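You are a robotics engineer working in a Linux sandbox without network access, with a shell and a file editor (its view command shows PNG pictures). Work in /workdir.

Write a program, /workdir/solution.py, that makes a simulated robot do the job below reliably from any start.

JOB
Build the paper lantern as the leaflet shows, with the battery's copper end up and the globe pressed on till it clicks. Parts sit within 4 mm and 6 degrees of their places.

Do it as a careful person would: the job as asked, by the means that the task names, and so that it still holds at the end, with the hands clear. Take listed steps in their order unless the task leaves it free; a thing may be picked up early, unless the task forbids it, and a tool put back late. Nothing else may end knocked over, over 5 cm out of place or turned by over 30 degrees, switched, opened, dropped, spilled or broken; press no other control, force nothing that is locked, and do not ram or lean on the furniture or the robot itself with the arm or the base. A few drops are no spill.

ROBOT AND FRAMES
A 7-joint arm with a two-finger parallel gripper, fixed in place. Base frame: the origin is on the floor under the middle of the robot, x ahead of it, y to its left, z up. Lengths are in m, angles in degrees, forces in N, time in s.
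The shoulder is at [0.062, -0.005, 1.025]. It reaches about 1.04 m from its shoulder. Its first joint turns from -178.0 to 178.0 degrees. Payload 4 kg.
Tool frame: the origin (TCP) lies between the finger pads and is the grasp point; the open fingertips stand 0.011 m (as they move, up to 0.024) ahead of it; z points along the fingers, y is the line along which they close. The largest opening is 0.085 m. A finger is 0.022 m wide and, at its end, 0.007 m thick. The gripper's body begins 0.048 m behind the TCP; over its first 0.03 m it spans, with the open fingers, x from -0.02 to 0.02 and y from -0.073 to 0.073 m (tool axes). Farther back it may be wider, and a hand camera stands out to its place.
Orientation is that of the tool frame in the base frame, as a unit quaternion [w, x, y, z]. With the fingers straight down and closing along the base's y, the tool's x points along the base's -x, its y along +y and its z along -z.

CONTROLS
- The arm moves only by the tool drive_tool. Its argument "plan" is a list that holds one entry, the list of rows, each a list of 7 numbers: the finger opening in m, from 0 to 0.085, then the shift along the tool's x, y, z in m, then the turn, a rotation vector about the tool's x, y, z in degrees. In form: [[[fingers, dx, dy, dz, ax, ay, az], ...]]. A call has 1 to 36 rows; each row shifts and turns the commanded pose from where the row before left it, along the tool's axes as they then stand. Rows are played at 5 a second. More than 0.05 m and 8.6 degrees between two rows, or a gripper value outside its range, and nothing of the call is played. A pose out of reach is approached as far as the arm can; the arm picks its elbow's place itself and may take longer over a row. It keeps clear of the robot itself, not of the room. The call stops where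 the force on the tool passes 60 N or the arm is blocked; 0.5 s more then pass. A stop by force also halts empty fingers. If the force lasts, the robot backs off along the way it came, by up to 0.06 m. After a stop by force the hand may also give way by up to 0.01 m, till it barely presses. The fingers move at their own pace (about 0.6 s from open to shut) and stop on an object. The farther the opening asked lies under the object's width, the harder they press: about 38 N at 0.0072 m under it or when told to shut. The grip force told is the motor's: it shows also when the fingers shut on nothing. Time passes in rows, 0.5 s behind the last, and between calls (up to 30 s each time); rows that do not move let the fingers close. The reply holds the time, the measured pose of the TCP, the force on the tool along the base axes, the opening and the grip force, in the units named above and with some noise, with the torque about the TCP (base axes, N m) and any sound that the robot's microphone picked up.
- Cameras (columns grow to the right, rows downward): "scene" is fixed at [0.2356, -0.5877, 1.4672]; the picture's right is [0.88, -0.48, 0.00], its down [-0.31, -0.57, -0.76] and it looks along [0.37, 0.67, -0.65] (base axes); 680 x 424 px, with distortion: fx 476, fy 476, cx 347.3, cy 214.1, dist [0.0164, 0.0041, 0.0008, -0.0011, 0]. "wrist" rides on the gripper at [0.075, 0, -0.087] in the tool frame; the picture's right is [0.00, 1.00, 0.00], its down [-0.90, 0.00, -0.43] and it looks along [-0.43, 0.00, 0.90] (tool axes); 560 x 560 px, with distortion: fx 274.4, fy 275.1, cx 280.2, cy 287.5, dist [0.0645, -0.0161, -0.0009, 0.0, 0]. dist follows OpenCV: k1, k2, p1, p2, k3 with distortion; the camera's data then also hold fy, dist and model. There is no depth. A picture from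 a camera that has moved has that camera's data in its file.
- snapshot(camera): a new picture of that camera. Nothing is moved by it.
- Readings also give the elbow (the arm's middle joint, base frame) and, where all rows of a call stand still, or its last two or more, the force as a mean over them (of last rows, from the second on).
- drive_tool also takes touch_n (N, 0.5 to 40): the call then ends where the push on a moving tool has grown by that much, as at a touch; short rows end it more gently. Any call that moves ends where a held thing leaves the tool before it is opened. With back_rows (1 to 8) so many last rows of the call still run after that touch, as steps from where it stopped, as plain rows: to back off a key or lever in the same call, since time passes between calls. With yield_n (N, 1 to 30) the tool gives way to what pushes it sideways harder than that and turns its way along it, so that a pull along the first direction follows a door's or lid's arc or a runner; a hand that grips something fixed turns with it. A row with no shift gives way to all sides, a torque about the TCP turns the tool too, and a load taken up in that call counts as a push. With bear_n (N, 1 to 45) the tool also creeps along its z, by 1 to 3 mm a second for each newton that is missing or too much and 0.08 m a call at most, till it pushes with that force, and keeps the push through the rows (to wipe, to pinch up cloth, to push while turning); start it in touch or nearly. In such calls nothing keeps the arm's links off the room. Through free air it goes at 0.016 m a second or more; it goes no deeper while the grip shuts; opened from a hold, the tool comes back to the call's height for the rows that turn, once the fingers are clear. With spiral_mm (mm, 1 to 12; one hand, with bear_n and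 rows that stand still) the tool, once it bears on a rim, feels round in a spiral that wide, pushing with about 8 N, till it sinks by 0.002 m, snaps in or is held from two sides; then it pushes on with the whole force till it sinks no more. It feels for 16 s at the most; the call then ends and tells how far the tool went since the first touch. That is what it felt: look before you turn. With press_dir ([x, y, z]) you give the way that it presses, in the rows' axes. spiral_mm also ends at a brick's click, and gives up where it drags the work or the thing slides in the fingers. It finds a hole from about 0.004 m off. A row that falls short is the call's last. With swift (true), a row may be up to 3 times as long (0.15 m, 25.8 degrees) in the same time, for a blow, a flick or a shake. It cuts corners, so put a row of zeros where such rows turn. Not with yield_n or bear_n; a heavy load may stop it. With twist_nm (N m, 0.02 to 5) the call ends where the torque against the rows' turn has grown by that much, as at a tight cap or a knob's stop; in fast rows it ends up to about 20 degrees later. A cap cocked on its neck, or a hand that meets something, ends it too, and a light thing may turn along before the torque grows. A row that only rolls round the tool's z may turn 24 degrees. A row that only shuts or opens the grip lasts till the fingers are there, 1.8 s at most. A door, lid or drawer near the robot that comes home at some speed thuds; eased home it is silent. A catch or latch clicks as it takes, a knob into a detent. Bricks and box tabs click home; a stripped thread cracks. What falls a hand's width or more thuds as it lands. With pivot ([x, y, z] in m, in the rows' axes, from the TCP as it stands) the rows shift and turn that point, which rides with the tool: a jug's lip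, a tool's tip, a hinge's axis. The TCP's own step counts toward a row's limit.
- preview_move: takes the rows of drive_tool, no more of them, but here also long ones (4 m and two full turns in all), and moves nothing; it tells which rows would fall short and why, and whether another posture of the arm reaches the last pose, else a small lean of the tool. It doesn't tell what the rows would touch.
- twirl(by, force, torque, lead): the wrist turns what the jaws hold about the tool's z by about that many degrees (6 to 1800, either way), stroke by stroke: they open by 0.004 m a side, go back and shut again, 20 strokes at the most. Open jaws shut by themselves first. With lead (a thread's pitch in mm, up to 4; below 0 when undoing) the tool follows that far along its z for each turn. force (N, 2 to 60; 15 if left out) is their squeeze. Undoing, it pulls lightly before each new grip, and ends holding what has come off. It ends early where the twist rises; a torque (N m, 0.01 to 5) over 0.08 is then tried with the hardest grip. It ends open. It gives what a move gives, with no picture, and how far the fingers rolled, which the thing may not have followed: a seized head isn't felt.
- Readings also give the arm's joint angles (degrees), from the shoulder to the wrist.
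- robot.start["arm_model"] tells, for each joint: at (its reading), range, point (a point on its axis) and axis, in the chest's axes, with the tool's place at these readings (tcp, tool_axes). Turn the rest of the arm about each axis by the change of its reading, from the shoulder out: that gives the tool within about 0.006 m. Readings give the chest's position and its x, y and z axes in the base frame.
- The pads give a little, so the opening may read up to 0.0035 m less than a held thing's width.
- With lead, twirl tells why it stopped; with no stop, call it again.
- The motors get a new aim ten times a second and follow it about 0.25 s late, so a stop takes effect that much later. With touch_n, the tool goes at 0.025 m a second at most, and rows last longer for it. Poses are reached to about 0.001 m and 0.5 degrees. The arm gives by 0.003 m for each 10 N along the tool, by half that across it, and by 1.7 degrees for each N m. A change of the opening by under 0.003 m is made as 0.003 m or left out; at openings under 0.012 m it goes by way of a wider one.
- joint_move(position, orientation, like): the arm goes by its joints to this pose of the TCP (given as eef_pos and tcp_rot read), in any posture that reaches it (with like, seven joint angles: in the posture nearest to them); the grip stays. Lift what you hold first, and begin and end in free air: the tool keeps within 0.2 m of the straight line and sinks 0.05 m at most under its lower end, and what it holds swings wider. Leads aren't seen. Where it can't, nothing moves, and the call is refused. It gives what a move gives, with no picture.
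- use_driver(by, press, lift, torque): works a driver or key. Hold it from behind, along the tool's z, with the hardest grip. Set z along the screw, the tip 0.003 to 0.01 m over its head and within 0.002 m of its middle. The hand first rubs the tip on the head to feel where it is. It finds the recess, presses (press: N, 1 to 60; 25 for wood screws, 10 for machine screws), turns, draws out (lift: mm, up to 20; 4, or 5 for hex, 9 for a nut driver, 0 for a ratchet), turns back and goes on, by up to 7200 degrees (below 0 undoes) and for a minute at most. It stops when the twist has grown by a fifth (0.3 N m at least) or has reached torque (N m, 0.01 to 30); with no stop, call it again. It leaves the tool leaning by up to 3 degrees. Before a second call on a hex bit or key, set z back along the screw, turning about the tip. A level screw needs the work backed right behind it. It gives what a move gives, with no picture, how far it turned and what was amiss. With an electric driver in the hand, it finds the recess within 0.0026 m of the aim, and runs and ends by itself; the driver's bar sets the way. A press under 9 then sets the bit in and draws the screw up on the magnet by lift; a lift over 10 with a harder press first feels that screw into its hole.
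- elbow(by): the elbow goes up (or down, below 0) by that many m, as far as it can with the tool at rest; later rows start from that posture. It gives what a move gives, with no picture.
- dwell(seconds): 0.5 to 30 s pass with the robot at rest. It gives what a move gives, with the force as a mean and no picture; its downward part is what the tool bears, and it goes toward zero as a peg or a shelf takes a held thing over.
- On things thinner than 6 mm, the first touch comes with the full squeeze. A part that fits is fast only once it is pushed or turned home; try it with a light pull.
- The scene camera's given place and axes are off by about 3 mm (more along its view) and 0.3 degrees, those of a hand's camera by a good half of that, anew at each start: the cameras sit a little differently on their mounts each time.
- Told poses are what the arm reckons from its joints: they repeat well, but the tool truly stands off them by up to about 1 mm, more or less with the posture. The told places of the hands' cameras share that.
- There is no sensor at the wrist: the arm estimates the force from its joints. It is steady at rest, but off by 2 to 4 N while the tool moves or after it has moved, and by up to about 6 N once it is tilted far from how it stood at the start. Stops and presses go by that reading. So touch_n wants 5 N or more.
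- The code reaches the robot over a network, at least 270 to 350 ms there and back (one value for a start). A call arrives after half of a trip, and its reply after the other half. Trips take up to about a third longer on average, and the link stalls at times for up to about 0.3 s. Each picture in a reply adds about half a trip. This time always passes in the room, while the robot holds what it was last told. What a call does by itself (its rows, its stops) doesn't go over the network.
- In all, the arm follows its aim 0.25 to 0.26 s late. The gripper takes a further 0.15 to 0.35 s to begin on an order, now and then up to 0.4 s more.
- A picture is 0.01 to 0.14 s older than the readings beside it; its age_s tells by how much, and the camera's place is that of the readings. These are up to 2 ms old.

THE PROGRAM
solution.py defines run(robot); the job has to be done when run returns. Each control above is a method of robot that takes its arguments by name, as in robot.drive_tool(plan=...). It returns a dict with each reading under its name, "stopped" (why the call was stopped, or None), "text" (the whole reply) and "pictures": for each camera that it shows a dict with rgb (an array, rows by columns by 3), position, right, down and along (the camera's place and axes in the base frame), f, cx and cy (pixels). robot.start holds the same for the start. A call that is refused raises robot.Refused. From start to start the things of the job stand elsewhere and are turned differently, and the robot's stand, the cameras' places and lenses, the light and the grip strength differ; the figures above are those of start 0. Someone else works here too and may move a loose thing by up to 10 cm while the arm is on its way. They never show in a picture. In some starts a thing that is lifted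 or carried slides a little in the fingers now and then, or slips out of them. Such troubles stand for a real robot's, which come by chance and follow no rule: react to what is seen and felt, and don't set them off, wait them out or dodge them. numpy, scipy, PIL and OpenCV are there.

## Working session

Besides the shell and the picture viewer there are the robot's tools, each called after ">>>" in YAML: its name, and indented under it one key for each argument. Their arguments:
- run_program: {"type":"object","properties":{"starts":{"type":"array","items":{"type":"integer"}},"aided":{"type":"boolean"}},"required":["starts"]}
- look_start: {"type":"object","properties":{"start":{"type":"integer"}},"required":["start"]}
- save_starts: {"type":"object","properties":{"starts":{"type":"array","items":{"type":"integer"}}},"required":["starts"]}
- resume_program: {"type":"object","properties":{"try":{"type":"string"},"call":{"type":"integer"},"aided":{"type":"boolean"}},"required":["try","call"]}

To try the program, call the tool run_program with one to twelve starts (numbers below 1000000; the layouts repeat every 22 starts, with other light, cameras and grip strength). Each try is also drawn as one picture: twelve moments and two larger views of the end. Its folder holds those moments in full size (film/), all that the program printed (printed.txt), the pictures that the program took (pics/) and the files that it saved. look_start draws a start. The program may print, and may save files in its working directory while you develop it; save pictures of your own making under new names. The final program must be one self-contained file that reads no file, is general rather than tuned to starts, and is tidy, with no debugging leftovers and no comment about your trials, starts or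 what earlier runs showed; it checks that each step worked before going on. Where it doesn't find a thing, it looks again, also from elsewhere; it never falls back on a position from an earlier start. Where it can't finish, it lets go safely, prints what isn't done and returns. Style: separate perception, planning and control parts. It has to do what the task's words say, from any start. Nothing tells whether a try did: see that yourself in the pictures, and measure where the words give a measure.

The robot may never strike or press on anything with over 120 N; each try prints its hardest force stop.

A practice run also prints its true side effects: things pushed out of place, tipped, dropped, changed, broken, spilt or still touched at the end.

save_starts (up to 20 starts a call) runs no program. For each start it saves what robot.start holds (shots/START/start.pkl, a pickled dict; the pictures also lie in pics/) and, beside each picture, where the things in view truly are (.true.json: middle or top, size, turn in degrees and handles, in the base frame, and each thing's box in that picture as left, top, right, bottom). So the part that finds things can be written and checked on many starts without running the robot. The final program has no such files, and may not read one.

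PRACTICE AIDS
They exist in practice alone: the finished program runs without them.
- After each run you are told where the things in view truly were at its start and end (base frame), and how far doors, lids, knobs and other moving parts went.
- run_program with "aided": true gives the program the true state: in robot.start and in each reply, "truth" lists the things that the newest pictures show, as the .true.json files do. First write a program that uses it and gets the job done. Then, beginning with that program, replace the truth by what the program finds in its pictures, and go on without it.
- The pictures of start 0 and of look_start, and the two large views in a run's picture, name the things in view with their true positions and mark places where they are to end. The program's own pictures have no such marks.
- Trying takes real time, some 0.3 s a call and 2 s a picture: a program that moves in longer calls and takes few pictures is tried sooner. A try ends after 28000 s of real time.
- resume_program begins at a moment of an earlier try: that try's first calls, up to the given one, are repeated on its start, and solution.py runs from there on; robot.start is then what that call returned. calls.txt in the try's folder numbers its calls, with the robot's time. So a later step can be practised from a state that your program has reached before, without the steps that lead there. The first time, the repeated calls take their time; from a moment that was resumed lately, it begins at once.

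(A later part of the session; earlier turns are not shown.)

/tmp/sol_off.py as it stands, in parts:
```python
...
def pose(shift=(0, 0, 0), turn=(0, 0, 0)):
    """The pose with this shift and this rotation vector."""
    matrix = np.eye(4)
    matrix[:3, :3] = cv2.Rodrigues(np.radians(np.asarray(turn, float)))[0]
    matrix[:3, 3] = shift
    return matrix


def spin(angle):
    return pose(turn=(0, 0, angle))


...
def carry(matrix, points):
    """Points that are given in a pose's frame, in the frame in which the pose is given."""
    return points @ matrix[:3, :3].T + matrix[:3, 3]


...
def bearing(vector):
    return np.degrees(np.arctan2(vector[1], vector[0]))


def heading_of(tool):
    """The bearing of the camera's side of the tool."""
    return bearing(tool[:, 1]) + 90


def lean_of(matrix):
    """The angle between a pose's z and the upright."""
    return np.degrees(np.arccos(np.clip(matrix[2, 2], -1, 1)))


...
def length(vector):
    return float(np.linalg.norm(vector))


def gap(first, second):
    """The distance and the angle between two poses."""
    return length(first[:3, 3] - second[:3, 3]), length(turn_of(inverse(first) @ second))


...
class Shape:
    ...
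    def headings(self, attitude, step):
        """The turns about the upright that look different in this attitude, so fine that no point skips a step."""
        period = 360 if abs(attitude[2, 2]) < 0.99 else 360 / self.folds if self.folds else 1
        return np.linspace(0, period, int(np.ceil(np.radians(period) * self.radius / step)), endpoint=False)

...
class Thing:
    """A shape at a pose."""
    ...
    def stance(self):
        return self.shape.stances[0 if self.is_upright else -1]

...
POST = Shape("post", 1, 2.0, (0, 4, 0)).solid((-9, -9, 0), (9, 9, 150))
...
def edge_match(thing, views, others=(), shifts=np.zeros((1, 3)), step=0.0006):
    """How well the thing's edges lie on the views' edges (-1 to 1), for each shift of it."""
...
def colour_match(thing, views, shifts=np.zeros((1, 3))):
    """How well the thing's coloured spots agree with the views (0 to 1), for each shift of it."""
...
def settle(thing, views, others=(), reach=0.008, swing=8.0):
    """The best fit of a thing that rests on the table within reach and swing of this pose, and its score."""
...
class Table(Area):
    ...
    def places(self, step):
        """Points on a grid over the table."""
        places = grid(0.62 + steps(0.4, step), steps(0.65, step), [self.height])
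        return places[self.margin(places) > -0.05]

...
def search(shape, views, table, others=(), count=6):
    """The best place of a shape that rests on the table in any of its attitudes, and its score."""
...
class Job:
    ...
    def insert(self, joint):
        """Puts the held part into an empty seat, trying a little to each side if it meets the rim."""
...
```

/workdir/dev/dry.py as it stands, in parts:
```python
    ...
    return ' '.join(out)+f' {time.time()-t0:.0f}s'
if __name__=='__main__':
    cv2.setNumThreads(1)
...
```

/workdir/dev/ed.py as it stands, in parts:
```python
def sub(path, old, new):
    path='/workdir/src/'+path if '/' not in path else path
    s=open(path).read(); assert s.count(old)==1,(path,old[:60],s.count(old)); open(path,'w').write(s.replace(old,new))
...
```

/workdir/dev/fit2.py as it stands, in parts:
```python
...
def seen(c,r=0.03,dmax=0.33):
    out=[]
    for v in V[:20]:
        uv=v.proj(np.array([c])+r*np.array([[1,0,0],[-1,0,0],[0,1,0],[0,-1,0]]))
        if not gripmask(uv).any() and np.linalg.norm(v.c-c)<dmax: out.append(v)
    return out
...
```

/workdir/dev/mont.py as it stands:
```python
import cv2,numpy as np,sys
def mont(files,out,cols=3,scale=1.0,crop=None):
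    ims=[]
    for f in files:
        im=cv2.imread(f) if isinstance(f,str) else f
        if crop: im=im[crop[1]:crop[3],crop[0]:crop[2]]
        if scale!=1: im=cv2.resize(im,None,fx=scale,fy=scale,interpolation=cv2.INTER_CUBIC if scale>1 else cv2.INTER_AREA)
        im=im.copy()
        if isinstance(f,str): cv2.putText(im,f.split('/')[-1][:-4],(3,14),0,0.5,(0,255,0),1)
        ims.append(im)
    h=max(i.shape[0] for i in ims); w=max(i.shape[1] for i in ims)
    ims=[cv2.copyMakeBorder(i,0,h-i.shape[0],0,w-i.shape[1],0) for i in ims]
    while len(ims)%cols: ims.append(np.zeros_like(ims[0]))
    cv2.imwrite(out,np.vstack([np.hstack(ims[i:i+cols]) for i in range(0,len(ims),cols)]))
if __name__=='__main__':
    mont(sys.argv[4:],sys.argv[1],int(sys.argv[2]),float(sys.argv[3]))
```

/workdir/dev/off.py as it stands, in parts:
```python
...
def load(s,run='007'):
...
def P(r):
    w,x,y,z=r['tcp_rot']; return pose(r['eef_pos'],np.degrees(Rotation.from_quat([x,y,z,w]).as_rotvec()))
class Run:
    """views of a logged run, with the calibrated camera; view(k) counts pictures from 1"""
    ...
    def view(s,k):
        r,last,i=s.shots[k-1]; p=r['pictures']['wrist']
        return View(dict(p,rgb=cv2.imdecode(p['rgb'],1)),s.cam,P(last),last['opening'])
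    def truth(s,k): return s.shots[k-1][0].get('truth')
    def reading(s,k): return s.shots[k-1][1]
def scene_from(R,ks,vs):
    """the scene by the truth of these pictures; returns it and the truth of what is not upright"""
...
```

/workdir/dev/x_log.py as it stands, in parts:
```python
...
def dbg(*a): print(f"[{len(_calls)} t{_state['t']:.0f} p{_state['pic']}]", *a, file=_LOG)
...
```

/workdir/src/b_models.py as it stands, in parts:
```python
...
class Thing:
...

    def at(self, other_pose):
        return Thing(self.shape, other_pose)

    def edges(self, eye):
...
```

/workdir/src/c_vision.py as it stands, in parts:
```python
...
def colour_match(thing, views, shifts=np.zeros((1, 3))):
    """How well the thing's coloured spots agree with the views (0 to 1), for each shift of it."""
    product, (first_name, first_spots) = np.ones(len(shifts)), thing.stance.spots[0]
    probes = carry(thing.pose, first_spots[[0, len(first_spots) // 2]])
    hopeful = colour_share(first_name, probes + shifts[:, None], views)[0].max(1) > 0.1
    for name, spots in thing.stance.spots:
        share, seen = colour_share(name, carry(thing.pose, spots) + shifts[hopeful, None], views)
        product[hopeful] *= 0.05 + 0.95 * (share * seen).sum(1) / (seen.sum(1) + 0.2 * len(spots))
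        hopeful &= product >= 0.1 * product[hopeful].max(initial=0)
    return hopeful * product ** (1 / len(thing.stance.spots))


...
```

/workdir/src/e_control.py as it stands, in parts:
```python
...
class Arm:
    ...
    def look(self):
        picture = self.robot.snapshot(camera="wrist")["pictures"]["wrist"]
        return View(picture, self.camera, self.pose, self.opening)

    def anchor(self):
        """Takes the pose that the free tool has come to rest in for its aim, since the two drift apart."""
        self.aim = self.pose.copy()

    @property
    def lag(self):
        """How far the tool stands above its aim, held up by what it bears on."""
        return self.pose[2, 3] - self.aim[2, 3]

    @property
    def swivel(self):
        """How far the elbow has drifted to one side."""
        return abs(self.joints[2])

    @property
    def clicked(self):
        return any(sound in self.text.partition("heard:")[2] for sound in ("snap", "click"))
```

```bash
cd /workdir && cat dev/x_log.py dev/x_resume.py dev/off.py; cat dev/s.sh
```

```text
# ---- development only ----
import pickle, time, traceback, sys
np.set_printoptions(precision=2, suppress=True, linewidth=200)
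_LOG = open('dbg.txt', 'w', buffering=1); _calls = []; _state = dict(t=0, pic=0, truth=None)
def dbg(*a): print(f"[{len(_calls)} t{_state['t']:.0f} p{_state['pic']}]", *a, file=_LOG)
def tw(m): return twist_of(m) * [1e3, 1e3, 1e3, 1, 1, 1]
class Recorder:
    def __init__(self, robot): self.robot, self.start, self.Refused = robot, robot.start, robot.Refused
    def __getattr__(self, name):
        def call(**kw):
            try: r = getattr(self.robot, name)(**kw)
            except self.Refused as e:
                _calls.append((name, kw, str(e))); dbg('REFUSED', name, e); raise
            _calls.append((name, kw, r)); _state['t'] = r.get('t', _state['t'])
            if name == 'snapshot': _state['pic'] += 1; _state['truth'] = r.get('truth')
            else:
                odd = [l for l in r['text'].split('\n') if any(w in l.lower() for w in ('sound', 'click', 'thud', 'left the', 'reach', 'heard'))]
                if r['stopped'] and 'as much as was asked' not in r['stopped'] or odd: dbg('   stop:', (r['stopped'] or '')[:100], 'z', r['eef_pos'][2], *[o[:150] for o in odd])
            return r
        return call
def _wrap(owner, name, show):
    old = getattr(owner, name) if owner else globals()[name]
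    def new(*a, **k):
        t0 = time.time(); r = old(*a, **k); s = show(r, *a, **k)
        if s is not None: dbg(name, s, f'({time.time()-t0:.0f}s)' if time.time() - t0 > 3 else '')
        return r
    setattr(owner, name, new) if owner else globals().__setitem__(name, new)
def _tool(T): return f"{T[:3,3].round(3).tolist()} head {bearing(T[:,1])+90:.0f} tilt {180-lean_of(T):.0f}"
_wrap(None, 'search', lambda r, sh, *a, **k: f"{sh.name} {r[1]:.2f} " + (f"{r[0].middle.round(3).tolist()} lean {lean_of(r[0].pose):.0f}" if r[0] else '') if r[1] < 0.5 or _state['pic'] > 10 else None)
_wrap(None, 'calibrate', lambda r, c, t, v: f"{tw(c.error)} z {r.place[2]:.4f} {edge_match(r,v)}")
_wrap(None, 'find_bottles', lambda r, *a: [b.place[:2].round(3).tolist() for b in r])
def _ov(tag, v, things, others=(), size=450, pad=16):
    uv = np.vstack([v.outline(t, others)[1] for t in things])
    if not len(uv): return
    c = (uv.min(0) + uv.max(0)) / 2; h = (uv.max(0) - uv.min(0)).max() / 2 + pad
    k = size / (2 * h); M = np.array([[k, 0, -k * (c[0] - h)], [0, k, -k * (c[1] - h)]])
    im = cv2.warpAffine(v.image.astype(np.uint8)[..., ::-1].copy(), M, (size, size), flags=cv2.INTER_CUBIC)
    for p in uv @ M[:, :2].T + M[:, 2]: cv2.circle(im, tuple((p * 16).astype(int).tolist()), 14, (0, 255, 0), -1, cv2.LINE_AA, 4)
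    cv2.imwrite(f"ov_{_state['pic']:03d}_{tag.replace(' ','')}.jpg", im)
def _m(m): return ' '.join(f'{x:.1f}' for x in tw(m))
def _fit(tag, r, p, v, others=(), world=None):
    _ov(tag + p.shape.name, v[-1], [world or r[0]], others)
    d = gap(p.pose, r[0].pose); _state.setdefault('scores', {}).setdefault(tag + p.shape.name, []).append(round(float(r[1]), 2))
    if d[0] > 0.0012 or d[1] > 1.2 or r[1] < 0.5: return f"{p.shape.name} {r[1]:.2f} moved {_m(inverse(p.pose)@r[0].pose)}"
def _held(r, h, e, v):
    _state.setdefault('held', []).append((_state['pic'], h.shape.name, e.copy(), r[0].pose.copy(), r[1], r[2]))
    _ov('held' + h.shape.name, v, [r[0].at(v.tool @ r[0].pose)]); _state.setdefault('scores', {}).setdefault('held' + h.shape.name, []).append(round(float(r[1]), 2))
    d = r[0].pose @ inverse(e); p = pose((0, 0, 0.012))
    if r[2] or r[1] < 0.5: return f"{h.shape.name} {r[1]:.2f} by {_m(inverse(p) @ d @ p)}" + ' SLID' * int(r[2])
_wrap(None, 'fit_held', _held)
_wrap(None, 'fit_standing', lambda r, p, v, o, *a, **k: _fit('', r, p, v, o) if len(v) < 5 or r[1] < 0.45 else None)
_wrap(None, 'fit_resting', lambda r, p, v, o: _fit('', r, p, v, o))
def _member(r, s, m, v):
    rest = Thing(BASE.holding(x for x in s.lantern.shape.members if x is not m), s.lantern.pose); t = m.at(s.lantern.pose @ m.pose)
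    caller = sys._getframe(2).f_code.co_name
    if caller != 'sight_seat' or not r:
        _ov('member' + m.shape.name, v[-1], [t], [rest])
        return f"{m.shape.name} {bool(r)} {edge_match(t, v, [rest])[0]:.2f} {_m(inverse(m.seat) @ m.pose)}"
_wrap(None, 'fit_perched', lambda r, p, v, o: f"{p.shape.name} {r[1]:.2f} {_m(inverse(p.pose) @ r[0].pose)}")
_wrap(None, "search_lying_post", lambda r, *a: f"{r[1]:.2f} {r[0] and r[0].middle}")
_wrap(Scene, 'judge', lambda r, s, m, v: None if r[0] else f"{m.shape.name} NOT HOME {r[1] is not None}")
_wrap(Scene, 'confirm_member', _member)
_wrap(Scene, 'shows_member', lambda r, s, m, v: None if r else f'{m.shape.name} NOT SHOWN {len(v)}')
_wrap(Job, 'lower', lambda r, s, j, t: f"{j.shape.name} {r} at {_m(inverse(t) @ s.arm.pose)} F {s.arm.force}")
_wrap(Job, 'press', lambda r, s, t: f"{r}")
_wrap(Arm, 'jump', lambda r, s, *a: f"{s.joints}" if _state['pic'] else None)
_wrap(Planner, 'transfer', lambda r, s, p, *a, **k: f"{p.shape.name} " + (_tool(p.pose @ r.hold) if r else 'NONE'))
_wrap(Planner, 'building_place', lambda r, s, *a: f"{s.scene.lantern.place.round(3).tolist()} by {tw(inverse(s.scene.lantern.pose)@r)} span {length((r[:3,3]-s.reach.shoulder)[:2]):.3f}")
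_wrap(Job, 'choose_seat', lambda r, s, *a: _tool(r @ inverse(s.held.pose)))
_wrap(Arm, 'grip', lambda r, s, w: f"{s.opening*1e3:.1f}" if w == 0 else None)
_oldinit = Trouble.__init__
Trouble.__init__ = lambda self, *a: (dbg('TROUBLE', *a), _oldinit(self, *a))[1]
_run = run
def run(robot):
    t0 = time.time()
    try: _run(Recorder(robot))
    except Exception: dbg(traceback.format_exc()); print(traceback.format_exc()[-400:])
    finally:
        dbg('end', round(time.time() - t0), {k: min(v) for k, v in _state.get('scores', {}).items()})
        if type(robot).__name__ != 'Replay':
            for c in _calls:
                if c[0] == 'snapshot':
                    for p in c[2]['pictures'].values(): p['rgb'] = cv2.imencode('.png', p['rgb'])[1]
            pickle.dump(dict(start=robot.start, calls=_calls, held=_state.get('held')), open('log.pkl', 'wb'))


_oldseek = Scene.seek
def _seek(self, views, held):
    if not self.loose and not self.lantern.shape.members:
        for joint in LEAFLET:
            for seat in joint.seats:
                self.seek_in_seat(Member(joint.shape, seat), views)
            if self.open_seats(joint): break
        self.loose = []
        dbg('resumed with', [m.shape.name for m in self.lantern.shape.members])
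    _oldseek(self, views, held)
Scene.seek = _seek
_oldsurvey = Job.survey
def _survey(self):
    self.arm.grip(0.085); self.arm.move(raised(self.arm.aim, max(0.0, 1.05 - self.arm.aim[2, 3])))
    _oldsurvey(self); self.has_clicked = bool(self.scene.built(GLOBE))
Job.survey = _survey
_run2 = run
def run(robot):
    if not robot.start['pictures'].get('wrist'):
        robot.start['pictures'] = robot.snapshot(camera='wrist')['pictures']
    if 'arm_model' not in robot.start: dbg('no arm model', list(robot.start))
    _run2(robot)
import pickle,sys,time,numpy as np,cv2,subprocess,glob,importlib.util
sys.path.insert(0,'/workdir/dev')
from mont import mont
src=''.join(open(f).read() for f in sorted(glob.glob('/workdir/src/[a-z]_*.py')))
open('/tmp/sol_off.py','w').write(src)
exec(compile(src,'/tmp/sol_off.py','exec'),globals())
np.set_printoptions(precision=3,suppress=True,linewidth=170)
NAMES={'lantern base':BASE,'lamp holder':HOLDER,'battery':BATTERY,'top frame':FRAME,'lantern lid':LID,'grooved post':POST,'paper panel':PANEL,'lamp globe':GLOBE}
def true_things(truth):
    out=[]
    for t in truth:
        if t['name'] in NAMES and t['name']!='lamp globe':
            out.append(Thing(NAMES[t['name']],pose([*t['centre'][:2],t['foot_top_z'][0]],(0,0,t['yaw']))))
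    return out
def load(s,run='007'):
    d=pickle.load(open(f'/workdir/runs/{run}_start{s}/log.pkl','rb'))
    cam=Camera(d['log'][0]['pic'],d['log'][0]['pose'])
    views=[View(l['pic'],cam,l['pose'],l['opening']) for l in d['log']]
    truth={}
    for tr in [l['truth'] for l in d['log']]+[d['start']['truth']]:
        for t in tr or []:
            truth.setdefault((t['name'],tuple(np.round(t['centre'],2))),t)
    return cam,views,list(truth.values()),d
def overlay(v,things,size=400,pad=14,others=(),whole=False,dots=True):
    px=[v.outline(t,others)[1] for t in things]; uv=np.vstack(px)
    if len(uv)==0: return np.zeros((size,size,3),np.uint8)
    c=(uv.min(0)+uv.max(0))/2; h=(uv.max(0)-uv.min(0)).max()/2+pad
    if whole: c=np.array([280,280]);h=280
    k=size/(2*h); M=np.array([[k,0,-k*(c[0]-h)],[0,k,-k*(c[1]-h)]])
    im=cv2.warpAffine(np.clip(v.image,0,255).astype(np.uint8)[...,::-1].copy(),M,(size,size),flags=cv2.INTER_CUBIC)
    if dots:
        for p in uv@M[:,:2].T+M[:,2]: cv2.circle(im,tuple((p*16).astype(int).tolist()),15,(0,255,0),-1,cv2.LINE_AA,4)
    return im

import os
def P(r):
    w,x,y,z=r['tcp_rot']; return pose(r['eef_pos'],np.degrees(Rotation.from_quat([x,y,z,w]).as_rotvec()))
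class Run:
    """views of a logged run, with the calibrated camera; view(k) counts pictures from 1"""
    def __init__(s,name):
        s.dir=f'/workdir/runs/{name}'; s.d=pickle.load(open(s.dir+'/log.pkl','rb')); s.shots=[]; last=s.d['start']
        for i,(n,kw,r) in enumerate(s.d['calls']):
            if n=='snapshot': s.shots.append((r,last,i))
            elif not isinstance(r,str): last=r
        s.cam=Camera(s.d['start']['pictures']['wrist'],P(s.d['start']))
        f=s.dir+'/cal.pkl'
        if not os.path.exists(f):
            vs=[s.view(k) for k in range(1,11)]; base=search(BASE,vs[:6],Table(vs[:6],0.74))[0]; base=calibrate(s.cam,base,vs)
            pickle.dump((s.cam.told,s.cam.drift,s.cam.error,base.pose),open(f,'wb'))
        s.cam.told,s.cam.drift,s.cam.error,s.base=pickle.load(open(f,'rb'))
        t=[t for t in s.truth(7) or [] if t['name']=='lantern base']
        s.bias=np.r_[s.base[:2,3]-t[0]['centre'][:2],s.base[2,3]-0.74] if t else np.zeros(3)
    def view(s,k):
        r,last,i=s.shots[k-1]; p=r['pictures']['wrist']
        return View(dict(p,rgb=cv2.imdecode(p['rgb'],1)),s.cam,P(last),last['opening'])
    def truth(s,k): return s.shots[k-1][0].get('truth')
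    def reading(s,k): return s.shots[k-1][1]
def scene_from(R,ks,vs):
    """the scene by the truth of these pictures; returns it and the truth of what is not upright"""
    th={}
    for tr in [R.truth(k) for k in ks]:
        for t in tr: th[t['name'],tuple(np.round(t['centre'],2))]=t
    sc=Scene(); T=Table(vs,R.base[2,3]); odd=[]
    at=lambda t: pose(np.r_[t['centre'][:2],t['foot_top_z'][0]]+R.bias,(0,0,t['yaw']))
    b=[t for t in th.values() if t['name']=='lantern base'][0]; sc.begin(T,Thing(BASE,at(b)))
    for t in th.values():
        nm=t['name']
        if 'stand' in nm: sc.stands.append(Thing(POST_STAND if 'post' in nm else PANEL_STAND,at(t)))
        elif 'bottle' in nm: sc.bottles.append(Thing(BOTTLE,at(t)))
        elif nm in NAMES and nm!='lantern base':
            if t['tilt']>15:
                odd.append(t)
                if nm=='lamp globe': sc.loose.append(Thing(GLOBE,pose(np.r_[t['centre'][:2],0.74]+R.bias,(0,0,t['yaw']))@GLOBE.stances[1].attitudes[0]))
            elif np.abs((inverse(sc.lantern.pose)@at(t))[:2,3]).max()<0.07: sc.lantern.shape.members.append(Member(NAMES[nm],inverse(sc.lantern.pose)@at(t)))
            else: sc.loose.append(Thing(NAMES[nm],at(t)))
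    sc.footprints=np.vstack([t.skin() for t in sc.things()])
    return sc,odd
#!/bin/bash
# s.sh RUN START [n]: the unusual lines of a run's log
grep -vE "calibrate|find_bottles|grip [0-9]|choose_seat|transfer [a-z ]* \[|(lower [a-z ]*|press) True|confirm_member [a-z ]* True|building_place|heard: snap|fit_perched|fit_standing post|confirm_member post False|jump|transfer globe NONE|fit_resting globe 0.[6-9]|\] end " /workdir/runs/$1_start$2/dbg.txt | cut -c1-${4:-150} | head -${3:-30}
```

```bash
cd /workdir && ls runs/030_start75 | grep -v ov_ | head -20; cat runs/030_start75/printed.txt | head; cat > dev/t50.py <<'E'
import sys; sys.path.insert(0,'/workdir/dev')
from off import *
R=Run('030_start75')
calls=R.d['calls']
aim=P(calls[345][2])
n,kw,r=calls[347]
print(r['text'][:700])
T=aim
for row in kw['plan'][0]:
    T=T@pose(row[1:4],row[4:7]); print(T[:3,3].round(3), round(heading_of(T)), round(180-lean_of(T)))
for k in (95,96,97,98):
    print(k,R.shots[k-1][2]+1,[(t['name'],t['centre'],t.get('tilt'),t.get('yaw')) for t in R.truth(k) if t['name'] in('top frame','lantern base','lantern lid')])
E
python3 dev/t50.py
```

```text
cal.pkl
calls.txt
dbg.txt
film
film.png
log.pkl
pics
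printed.txt
solution.py
Not finished: the top frame is not to be found. Still to go in: top frame, lid.
t: 796.8
eef_pos: [0.485, 0.1018, 0.9629]
tcp_rot: [0.004, 0.989, -0.145, 0.0]
force: [0.2, -3.6, 0.5]
mean force: [0.39, -3.69, 0.29]
moment: [0.02, 0.03, 0.05]
opening: 0.0325
grasp_force: 28.1
joint angles: [19.4, 22.0, 8.2, 95.1, -3.0, 63.4, -27.2]
elbow: [0.2109, 0.0469, 1.4151]
joints allow a turn about the tool's z of: [210.0, -270.0]
chest position: [-0.0001, -0.0001, 1.0248]
chest axes: [[1.0, 0.0, 0.0], [0.0, 1.0, 0.0001], [0.0, -0.0001, 1.0]]
[ 0.644 -0.131  0.817] -3 0
[ 0.644 -0.131  0.835] -3 0
[ 0.644 -0.131  0.854] -3 0
[ 0.644 -0.131  0.872] -3 0
[ 0.644 -0.131  0.891] -3 0
[ 0.644 -0.131  0.909] -3 0
[ 0.644 -0.131  0.928] -3 0
[ 0.644 -0.131  0.946] -3 0
[ 0.627 -0.105  0.948] -4 0
[ 0.609 -0.079  0.95 ] -6 0
[ 0.591 -0.053  0.951] -7 0
[ 0.574 -0.027  0.953] -9 0
[ 0.556 -0.001  0.955] -11 0
[0.539 0.025 0.957] -12 0
[0.521 0.051 0.958] -14 0
[0.503 0.077 0.96 ] -15 0
[0.486 0.104 0.962] -17 0
[0.486 0.104 0.962] -17 0
[0.486 0.104 0.962] -17 0
[0.486 0.104 0.962] -17 0
[0.486 0.104 0.962] -17 0
95 343 [('lantern base', [0.607, 0.129, 0.753], 0, 164.0), ('top frame', [0.646, -0.073, 0.75], 0, -93.0), ('lantern lid', [0.447, -0.187, 0.755], 0, -7.0)]
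96 347 [('lantern base', [0.607, 0.129, 0.753], 0, 164.0), ('top frame', [0.647, -0.072, 0.78], 0, -93.0), ('lantern lid', [0.447, -0.187, 0.755], 0, -7.0)]
97 349 [('lantern base', [0.588, 0.234, 0.753], 0, 141.0), ('top frame', [0.502, 0.155, 0.924], 15, -107.0), ('lantern lid', [0.447, -0.187, 0.755], 0, -7.0)]
98 351 [('lantern base', [0.588, 0.235, 0.753], 0, 141.0), ('top frame', [0.418, 0.385, 1.084], 22, -73.0), ('lantern lid', [0.447, -0.187, 0.755], 0, -7.0)]
```

```bash
cd /workdir && sed -n '/^\[34[0-9]/,$p' runs/030_start75/dbg.txt | cut -c1-140 | head -60; cat > dev/t51.py <<'E'
import pickle,glob,sys,numpy as np,collections
res=collections.defaultdict(list)
for f in sorted(glob.glob('/workdir/runs/0[123]*_start*/log.pkl')):
    if f.split('/')[3][:3]<'019': continue
    d=pickle.load(open(f,'rb'))
    if 'calls' not in d: continue
    seq=None
    for i,(n,kw,r) in enumerate(d['calls']):
        if n!='drive_tool' or isinstance(r,str): continue
        w=kw['plan'][0][-1][0]
        if w==0:
            if seq is None: seq=[]; i0=i
            seq.append(r['opening']*1e3)
        elif seq is not None:
            res[int(round(seq[0]/1.0))].append((round(max(seq)-seq[0],1),round(min(seq)-seq[0],1),f.split('/')[3],i0+1)); seq=None
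for k in sorted(res):
    v=sorted(res[k],reverse=True); print(k,len(v),'med',np.median([x[0] for x in v]),v[:4])
E
python3 dev/t51.py
```

```text
[345 t789 p95] grip 30.8 
[347 t791 p96] choose_seat [0.591, 0.072, 0.917] head -17 tilt 0 
[349 t797 p97] fit_held top frame 0.35 by -1.0 -0.0 8.0 -0.0 -1.0 -0.0 SLID 
[349 t797 p97] fit_resting base 0.07 moved 5.8 8.8 -0.0 -0.0 0.0 -0.2 
[349 t797 p97] TROUBLE the base is no longer where it was
[351 t802 p98] fit_held top frame 0.30 by -1.4 -0.6 11.3 -0.0 0.1 0.0 SLID 
[353 t805 p99] fit_held top frame 0.33 by 1.5 -0.5 9.7 0.0 0.4 0.2 SLID 
[355 t809 p100] fit_held top frame 0.38 by -0.9 -0.5 8.1 0.0 -0.2 0.0 SLID 
[357 t813 p101] fit_held top frame 0.33 by -0.1 0.0 -0.0 -0.0 -0.1 0.0 
[359 t817 p102] fit_held top frame 0.38 by -0.0 -0.0 0.0 -0.0 -0.0 -0.0 
[361 t821 p103] fit_held top frame 0.41 by -1.0 0.6 3.5 -0.0 0.0 0.0 SLID 
[361 t821 p103] find_bottles [[0.431, -0.3], [0.423, -0.39], [0.514, -0.341]] 
[361 t821 p103] fit_resting base -0.04 moved -0.3 0.9 -0.0 -0.0 -0.0 -0.1 (3s)
[361 t821 p103] search base 0.07 [0.57, 0.289, 0.753] lean 0 (27s)
[361 t821 p103] fit_resting panel stand 0.19 moved -6.9 -7.9 -0.0 0.0 -0.0 6.0 
[361 t821 p103] choose_seat [0.593, 0.072, 0.928] head -16 tilt 0 
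[363 t855 p104] fit_held top frame 0.42 by -0.1 0.0 -0.4 0.0 -1.0 0.3 
[363 t855 p104] fit_resting base 0.14 moved 6.1 10.3 -0.0 -0.0 0.0 -1.0 
[363 t855 p104] TROUBLE the base is no longer where it was
[365 t859 p105] fit_held top frame 0.43 by -0.1 0.6 9.7 -0.0 -0.4 0.1 SLID 
[367 t863 p106] fit_held top frame 0.44 by -0.0 0.0 0.0 -0.0 -0.1 -0.0 
[369 t867 p107] fit_held top frame 0.43 by 0.1 0.0 0.0 -0.0 -0.0 -0.1 
[371 t871 p108] fit_held top frame 0.30 by -0.1 0.0 0.0 -0.0 -0.2 -0.2 
[373 t875 p109] fit_held top frame 0.41 by -0.1 -0.6 -2.3 0.0 -0.3 -0.2 SLID 
[375 t879 p110] fit_held top frame 0.36 by -0.0 0.0 0.0 -0.0 -0.2 0.2 
[375 t879 p110] find_bottles [[0.431, -0.39], [0.431, -0.3], [0.514, -0.341]] 
[375 t879 p110] fit_resting base -0.03 moved -0.1 0.6 0.0 -0.0 -0.0 -0.0 
[375 t879 p110] search base 0.05 [0.445, -0.354, 0.753] lean 0 (15s)
[375 t879 p110] choose_seat [0.593, 0.072, 0.936] head -16 tilt 1 
[377 t901 p111] fit_held top frame 0.31 by 0.1 0.0 0.0 -0.0 0.2 0.2 
[377 t901 p111] fit_resting base 0.09 moved 0.4 6.2 -0.0 0.0 -0.0 6.0 
[377 t901 p111] TROUBLE the base is no longer where it was
[379 t906 p112] fit_held top frame 0.33 by 0.0 -0.0 0.0 -0.0 0.2 0.1 
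[380 t908 p112]    stop: stopped in row 5: the held thing left the tool; the commanded pose is now the measured one z 1.0904 heard: thud sto
[380 t908 p112] TROUBLE the top frame is not in the fingers
[393 t932 p118] find_bottles [[0.432, -0.289], [0.423, -0.39], [0.514, -0.341]] 
[393 t932 p118] fit_resting base -0.03 moved 0.2 0.4 -0.0 -0.0 0.0 0.0 
[393 t932 p118] search base 0.10 [0.891, -0.122, 0.753] lean 0 (14s)
[393 t932 p118] fit_resting post stand 0.49 moved 0.2 0.2 0.0 -0.0 0.0 -0.1 
[393 t932 p118] search top frame 0.27 [0.502, 0.395, 0.75] lean 0 (8s)
[405 t983 p124] search top frame 0.23 [0.499, 0.392, 0.75] lean 0 (6s)
[405 t983 p124] confirm_member top frame False -0.04 0.0 0.0 0.0 0.0 0.0 0.0 
[405 t983 p124] fit_perched top frame -0.02 0.9 -0.4 12.1 3.5 -0.7 6.0 
[405 t983 p124] judge top frame NOT HOME False 
[405 t983 p124] TROUBLE the top frame is not to be found
[418 t1014 p130] find_bottles [[0.432, -0.289], [0.423, -0.39], [0.514, -0.341]] 
[418 t1014 p130] fit_resting base -0.04 moved -0.1 0.3 0.0 0.0 0.0 0.4 
[418 t1014 p130] search base 0.45 [0.589, 0.236, 0.753] lean 0 (14s)
[418 t1014 p130] fit_resting post stand 0.49 moved -0.0 -0.0 0.0 -0.0 0.0 0.0 
[418 t1014 p130] search top frame 0.34 [0.502, 0.395, 0.75] lean 0 (8s)
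[430 t1064 p136] search top frame 0.30 [0.499, 0.392, 0.75] lean 0 (6s)
[430 t1064 p136] confirm_member top frame False 0.22 0.0 0.0 0.0 0.0 0.0 0.0 
[430 t1064 p136] fit_perched top frame 0.29 2.2 1.9 4.8 -0.1 4.3 -2.3 
[430 t1064 p136] judge top frame NOT HOME False 
[430 t1064 p136] TROUBLE the top frame is not to be found
[431 t1074 p136] end 928 {'base': -0.04, 'post': 0.2, 'holder': 0.69, 'heldholder': 0.75, 'battery': 0.65, 'heldbattery': 0.6, 'globe': 0.51
0 24 med 0.0 [(0.0, 0.0, '025_start62', 291), (0.0, 0.0, '025_start62', 61), (0.0, 0.0, '025_start61', 788), (0.0, 0.0, '025_start61', 214)]
5 174 med 0.0 [(0.5, 0.0, '025_start61', 711), (0.4, 0.0, '026_start52', 274), (0.3, 0.0, '029_start69', 324), (0.0, 0.0, '030_start79', 363)]
18 211 med 0.0 [(0.0, 0.0, '030_start79', 281), (0.0, 0.0, '030_start79', 256), (0.0, 0.0, '030_start79', 230), (0.0, 0.0, '030_start79', 205)]
24 38 med 0.0 [(0.0, 0.0, '030_start79', 407), (0.0, 0.0, '030_start78', 392), (0.0, 0.0, '030_start77', 370), (0.0, 0.0, '030_start76', 393)]
25 59 med 0.0 [(0.0, 0.0, '030_start79', 57), (0.0, 0.0, '030_start78', 57), (0.0, 0.0, '030_start77', 55), (0.0, 0.0, '030_start76', 56)]
26 11 med 0.0 [(0.0, 0.0, '027_start52', 60), (0.0, 0.0, '025_start62', 111), (0.0, 0.0, '025_start62', 89), (0.0, 0.0, '025_start61', 89)]
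31 42 med 0.0 [(1.7, -30.8, '030_start75', 345), (0.0, 0.0, '030_start79', 384), (0.0, 0.0, '030_start78', 368), (0.0, 0.0, '030_start77', 347)]
37 23 med 0.0 [(0.0, 0.0, '030_start79', 32), (0.0, 0.0, '030_start78', 31), (0.0, 0.0, '030_start77', 112), (0.0, 0.0, '030_start77', 31)]
38 21 med 0.0 [(0.0, 0.0, '030_start78', 136), (0.0, 0.0, '030_start75', 32), (0.0, 0.0, '029_start73', 113), (0.0, 0.0, '029_start72', 113)]
39 48 med 0.0 [(0.0, 0.0, '030_start79', 137), (0.0, 0.0, '030_start76', 134), (0.0, 0.0, '030_start76', 32), (0.0, 0.0, '030_start75', 113)]
44 51 med 0.0 [(0.0, 0.0, '030_start79', 168), (0.0, 0.0, '030_start79', 85), (0.0, 0.0, '030_start78', 111), (0.0, 0.0, '030_start77', 83)]
45 54 med 0.0 [(0.0, 0.0, '030_start79', 113), (0.0, 0.0, '030_start78', 149), (0.0, 0.0, '030_start77', 125), (0.0, 0.0, '030_start76', 84)]
48 1 med 0.0 [(0.0, 0.0, '027_start52', 37)]
```

```bash
cd /workdir && nproc && cat > dev/t52.py <<'E'
import sys,re,glob; sys.path.insert(0,'/workdir/dev')
from off import *
from multiprocessing import Pool
cv2.setNumThreads(1)
def cases():
    out=[]
    for f in sorted(glob.glob('/workdir/runs/0[123]*_start*/dbg.txt')):
        name=f.split('/')[3]
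        if name[:3]<'019' or not os.path.exists(f.replace('dbg.txt','log.pkl')): continue
        ps=[int(m.group(1)) for m in re.finditer(r'p(\d+)\] find_bottles',open(f).read())]
        ps=[p for p in ps if p>22]
        if ps: out.append((name,ps))
    return out
def one(case):
    name,ps=case; out=[]; seen=set()
    try: R=Run(name)
    except Exception as e: return [f'{name} {e}']
    for p in ps:
        ks=list(range(p-5,p+1))
        if not R.truth(p): return out
        if R.reading(p)['opening']<0.08: continue
        vs=[R.view(k) for k in ks]
        try: sc,odd=scene_from(R,ks,vs)
        except Exception as e: continue
        n=len(sc.lantern.shape.members)
        if n in seen or n<3: continue
        seen.add(n)
        t0=time.time()
        found,score=FIND(sc,vs)
        d=length(found.place-sc.lantern.place)*1e3 if found else -1
        out.append(f"{name} p{p} n={n} score {score:.2f} off {d:.1f} true colour {colour_match(sc.lantern,vs)[0]:.2f} edge {edge_match(sc.lantern,vs)[0]:.2f} {time.time()-t0:.0f}s")
    return out
def FIND(sc,vs): return search(sc.lantern.shape,vs,sc.table)
if __name__=='__main__':
    with Pool(4) as p:
        for o in p.imap(one,cases()):
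            for l in o: print(l,flush=True)
E
OMP_NUM_THREADS=1 OPENBLAS_NUM_THREADS=1 timeout 560 python3 dev/t52.py
```

```text
2
019_start33 p101 n=12 score 0.55 off 0.6 true colour 0.69 edge 0.68 15s
019_start40 p86 n=7 score 0.57 off 0.5 true colour 0.72 edge 0.67 10s
020_start32 p98 n=9 score 0.44 off 0.3 true colour 0.66 edge 0.64 51s
023_start48 p75 n=5 score 0.50 off 0.3 true colour 0.67 edge 0.69 41s
023_start49 p95 n=5 score 0.46 off 0.6 true colour 0.73 edge 0.64 41s
023_start50 p93 n=4 score 0.54 off 0.5 true colour 0.65 edge 0.66 11s
023_start52 p93 n=6 score 0.58 off 0.7 true colour 0.76 edge 0.66 11s
023_start53 p72 n=3 score 0.61 off 0.9 true colour 0.75 edge 0.69 9s
023_start53 p87 n=4 score 0.49 off 1.1 true colour 0.73 edge 0.66 42s
025_start49 p80 n=3 score 0.59 off 0.3 true colour 0.74 edge 0.68 8s
025_start49 p171 n=11 score 0.16 off 386.0 true colour 0.62 edge 0.63 24s
025_start49 p206 n=12 score 0.56 off 1.2 true colour 0.70 edge 0.67 18s
025_start50 p96 n=4 score 0.64 off 1.0 true colour 0.77 edge 0.71 6s
025_start50 p128 n=6 score 0.59 off 1.0 true colour 0.76 edge 0.67 9s
025_start61 p73 n=3 score 0.63 off 0.7 true colour 0.71 edge 0.75 9s
025_start61 p208 n=8 score 0.39 off 0.8 true colour 0.73 edge 0.63 34s
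025_start61 p234 n=10 score 0.15 off 398.7 true colour 0.64 edge 0.54 34s
025_start62 p93 n=6 score 0.53 off 1.2 true colour 0.75 edge 0.70 8s
027_start52 p109 n=11 score 0.49 off 0.7 true colour 0.61 edge 0.62 48s
030_start74 p95 n=10 score 0.51 off 0.6 true colour 0.60 edge 0.65 40s
030_start75 p118 n=11 score 0.10 off 483.4 true colour 0.51 edge 0.61 38s
```

```bash
cd /workdir && cat > dev/t53.py <<'E'
import sys,re,glob; sys.path.insert(0,'/workdir/dev')
from off import *
for name,p in (('025_start49',171),('025_start61',234),('030_start75',118)):
    R=Run(name); ks=list(range(p-5,p+1)); vs=[R.view(k) for k in ks]; sc,odd=scene_from(R,ks,vs)
    shape=sc.lantern.shape; step=0.01; places=sc.table.places(step)
    turns=[spin(a) for a in shape.headings(np.eye(4),1.5*step)]
    scores=np.array([colour_match(Thing(shape,t),vs,places) for t in turns])
    print(name,sc.lantern.place,bearing(sc.lantern.pose[:,0])%90,len(turns))
    for _ in range(6):
        turn,index=np.unravel_index(scores.argmax(),scores.shape)
        d=length(places[index]-sc.lantern.place)
        s=''
        if d<0.06:
            th,score=settle(Thing(shape,pose(places[index])@turns[turn]),vs,(),0.015,45); s=f'{score:.2f} {gap(th.pose,sc.lantern.pose)}'
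        print('  ',places[index],bearing(turns[turn][:,0]).round(),scores.max().round(2),round(d*1e3),s)
        scores[:,np.linalg.norm(places-places[index],axis=1)<0.025]=0
E
python3 dev/t53.py
```

```text
025_start49 [0.603 0.156 0.74 ] 75.0 9
   [1.02 0.07 0.74] 0.0 0.66 426 
   [0.97 0.07 0.74] 10.0 0.64 377 
   [ 0.51 -0.3   0.74] 30.0 0.64 465 
   [0.99 0.09 0.74] 80.0 0.64 393 
   [0.96 0.1  0.74] 40.0 0.63 361 
   [0.99 0.04 0.74] 10.0 0.63 404 
025_start61 [ 0.604 -0.03   0.739] 4.0 9
   [ 0.54  -0.27   0.739] 70.0 0.68 248 
   [ 0.56  -0.52   0.739] 50.0 0.68 492 
   [ 0.58  -0.49   0.739] 80.0 0.67 461 
   [ 0.97  -0.15   0.739] 80.0 0.66 385 
   [ 0.99  -0.12   0.739] 0.0 0.66 397 
   [ 0.55  -0.24   0.739] 20.0 0.65 217 
030_start75 [0.589 0.235 0.74 ] 51.0 9
   [ 0.46 -0.34  0.74] 0.0 0.67 590 
   [ 0.46 -0.37  0.74] 60.0 0.64 619 
   [ 0.89 -0.14  0.74] 0.0 0.6 481 
   [ 0.43 -0.38  0.74] 70.0 0.6 636 
   [ 0.6  -0.54  0.74] 30.0 0.58 776 
   [ 0.46 -0.4   0.74] 20.0 0.58 648 
```

```bash
cd /workdir && cat dev/ed.py && python3 - <<'E'
import sys; sys.path.insert(0,'/workdir/dev')
from ed import *
sub('b_models','''    def at(self, other_pose):
        return Thing(self.shape, other_pose)
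''','''    @property
    def spots(self):
        """Its coloured spots, and those of the posts that it carries."""
        posts = [carry(member.pose, member.spots[0][1]) for member in self.shape.members if member.shape is POST]
        return self.stance.spots + ([("wood", np.vstack(posts))] if posts else [])

    def at(self, other_pose):
        return Thing(self.shape, other_pose)
''')
sub('c_vision','''    product, (first_name, first_spots) = np.ones(len(shifts)), thing.stance.spots[0]''','''    product, (first_name, first_spots) = np.ones(len(shifts)), thing.spots[0]''')
sub('c_vision','''    for name, spots in thing.stance.spots:''','''    for name, spots in thing.spots:''')
sub('c_vision','''(1 / len(thing.stance.spots))''','''(1 / len(thing.spots))''')
E
python3 dev/t53.py
```

```text
def sub(path, old, new):
    path='/workdir/src/'+path if '/' not in path else path
    s=open(path).read(); assert s.count(old)==1,(path,old[:60],s.count(old)); open(path,'w').write(s.replace(old,new))
def block(path, start, end, new):
    """replaces from start up to (not including) end"""
    path='/workdir/src/'+path if '/' not in path else path
    s=open(path).read(); assert s.count(start)==1,(path,start,s.count(start)); i=s.index(start); j=s.index(end,i+1) if end else len(s)
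    open(path,'w').write(s[:i]+new+s[j:])
025_start49 [0.603 0.156 0.74 ] 75.0 9
   [1.02 0.07 0.74] 0.0 0.66 426 
   [0.97 0.07 0.74] 10.0 0.64 377 
   [ 0.51 -0.3   0.74] 30.0 0.64 465 
   [0.99 0.09 0.74] 80.0 0.64 393 
   [0.96 0.1  0.74] 40.0 0.63 361 
   [0.99 0.04 0.74] 10.0 0.63 404 
025_start61 [ 0.604 -0.03   0.739] 4.0 9
   [ 0.54  -0.27   0.739] 70.0 0.68 248 
   [ 0.56  -0.52   0.739] 50.0 0.68 492 
   [ 0.58  -0.49   0.739] 80.0 0.67 461 
   [ 0.97  -0.15   0.739] 80.0 0.66 385 
   [ 0.99  -0.12   0.739] 0.0 0.66 397 
   [ 0.55  -0.24   0.739] 20.0 0.65 217 
030_start75 [0.589 0.235 0.74 ] 51.0 9
   [ 0.46 -0.34  0.74] 0.0 0.67 590 
   [ 0.46 -0.37  0.74] 60.0 0.64 619 
   [ 0.89 -0.14  0.74] 0.0 0.6 481 
   [ 0.43 -0.38  0.74] 70.0 0.6 636 
   [ 0.6  -0.54  0.74] 30.0 0.58 776 
   [ 0.46 -0.4   0.74] 20.0 0.58 648 Traceback (most recent call last):
  File "<stdin>", line 3, in <module>
  File "/workdir/dev/ed.py", line 3, in sub
    s=open(path).read(); assert s.count(old)==1,(path,old[:60],s.count(old)); open(path,'w').write(s.replace(old,new))
      ~~~~^^^^^^
FileNotFoundError: [Errno 2] No such file or directory: '/workdir/src/b_models'
```

```bash
cd /workdir && python3 - <<'E'
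import sys; sys.path.insert(0,'/workdir/dev')
from ed import *
sub('b_models.py','''    def at(self, other_pose):
        return Thing(self.shape, other_pose)
''','''    @property
    def spots(self):
        """Its coloured spots, and those of the posts that it carries."""
        posts = [carry(member.pose, member.spots[0][1]) for member in self.shape.members if member.shape is POST]
        return self.stance.spots + ([("wood", np.vstack(posts))] if posts else [])

    def at(self, other_pose):
        return Thing(self.shape, other_pose)
''')
sub('c_vision.py','''    product, (first_name, first_spots) = np.ones(len(shifts)), thing.stance.spots[0]''','''    product, (first_name, first_spots) = np.ones(len(shifts)), thing.spots[0]''')
sub('c_vision.py','''    for name, spots in thing.stance.spots:''','''    for name, spots in thing.spots:''')
sub('c_vision.py','''(1 / len(thing.stance.spots))''','''(1 / len(thing.spots))''')
E
python3 dev/t53.py
```

```text
025_start49 [0.603 0.156 0.74 ] 75.0 9
   [0.6  0.14 0.74] 80.0 0.61 16 0.63 (0.0008437840557574311, 89.86239077215242)
   [0.98 0.06 0.74] 0.0 0.6 389 
   [0.6  0.17 0.74] 80.0 0.56 14 0.63 (0.0008319963061266878, 89.86605627350849)
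   [0.59 0.1  0.74] 80.0 0.56 58 0.14 (0.03813349322951882, 103.56916083379636)
   [0.62 0.12 0.74] 50.0 0.54 40 0.26 (0.017531756065650696, 86.21114736978157)
   [0.57 0.13 0.74] 30.0 0.53 42 0.16 (0.021143764119495805, 81.52508775907924)
025_start61 [ 0.604 -0.03   0.739] 4.0 9
   [ 0.61  -0.03   0.739] 0.0 0.69 6 0.48 (0.0007407664235917961, 90.22197310837171)
   [ 0.58  -0.5    0.739] 80.0 0.61 471 
   [ 0.98  -0.13   0.739] 70.0 0.6 389 
   [ 0.54  -0.26   0.739] 50.0 0.58 239 
   [ 1.    -0.16   0.739] 60.0 0.57 417 
   [ 0.61  -0.06   0.739] 10.0 0.56 31 0.29 (0.012984959974873327, 87.15231922778572)
030_start75 [0.589 0.235 0.74 ] 51.0 9
   [0.59 0.22 0.74] 50.0 0.62 15 0.62 (0.0005057044904239712, 90.1439731439448)
   [0.51 0.3  0.74] 40.0 0.55 102 
   [0.56 0.23 0.74] 60.0 0.54 30 0.27 (0.013399855301518673, 90.03838196497823)
   [0.62 0.23 0.74] 40.0 0.54 31 0.27 (0.016920354650384464, 90.01986193074829)
   [0.59 0.25 0.74] 70.0 0.53 15 0.62 (0.0005064326329098787, 90.1439294857752)
   [0.54 0.31 0.74] 20.0 0.53 89 
```

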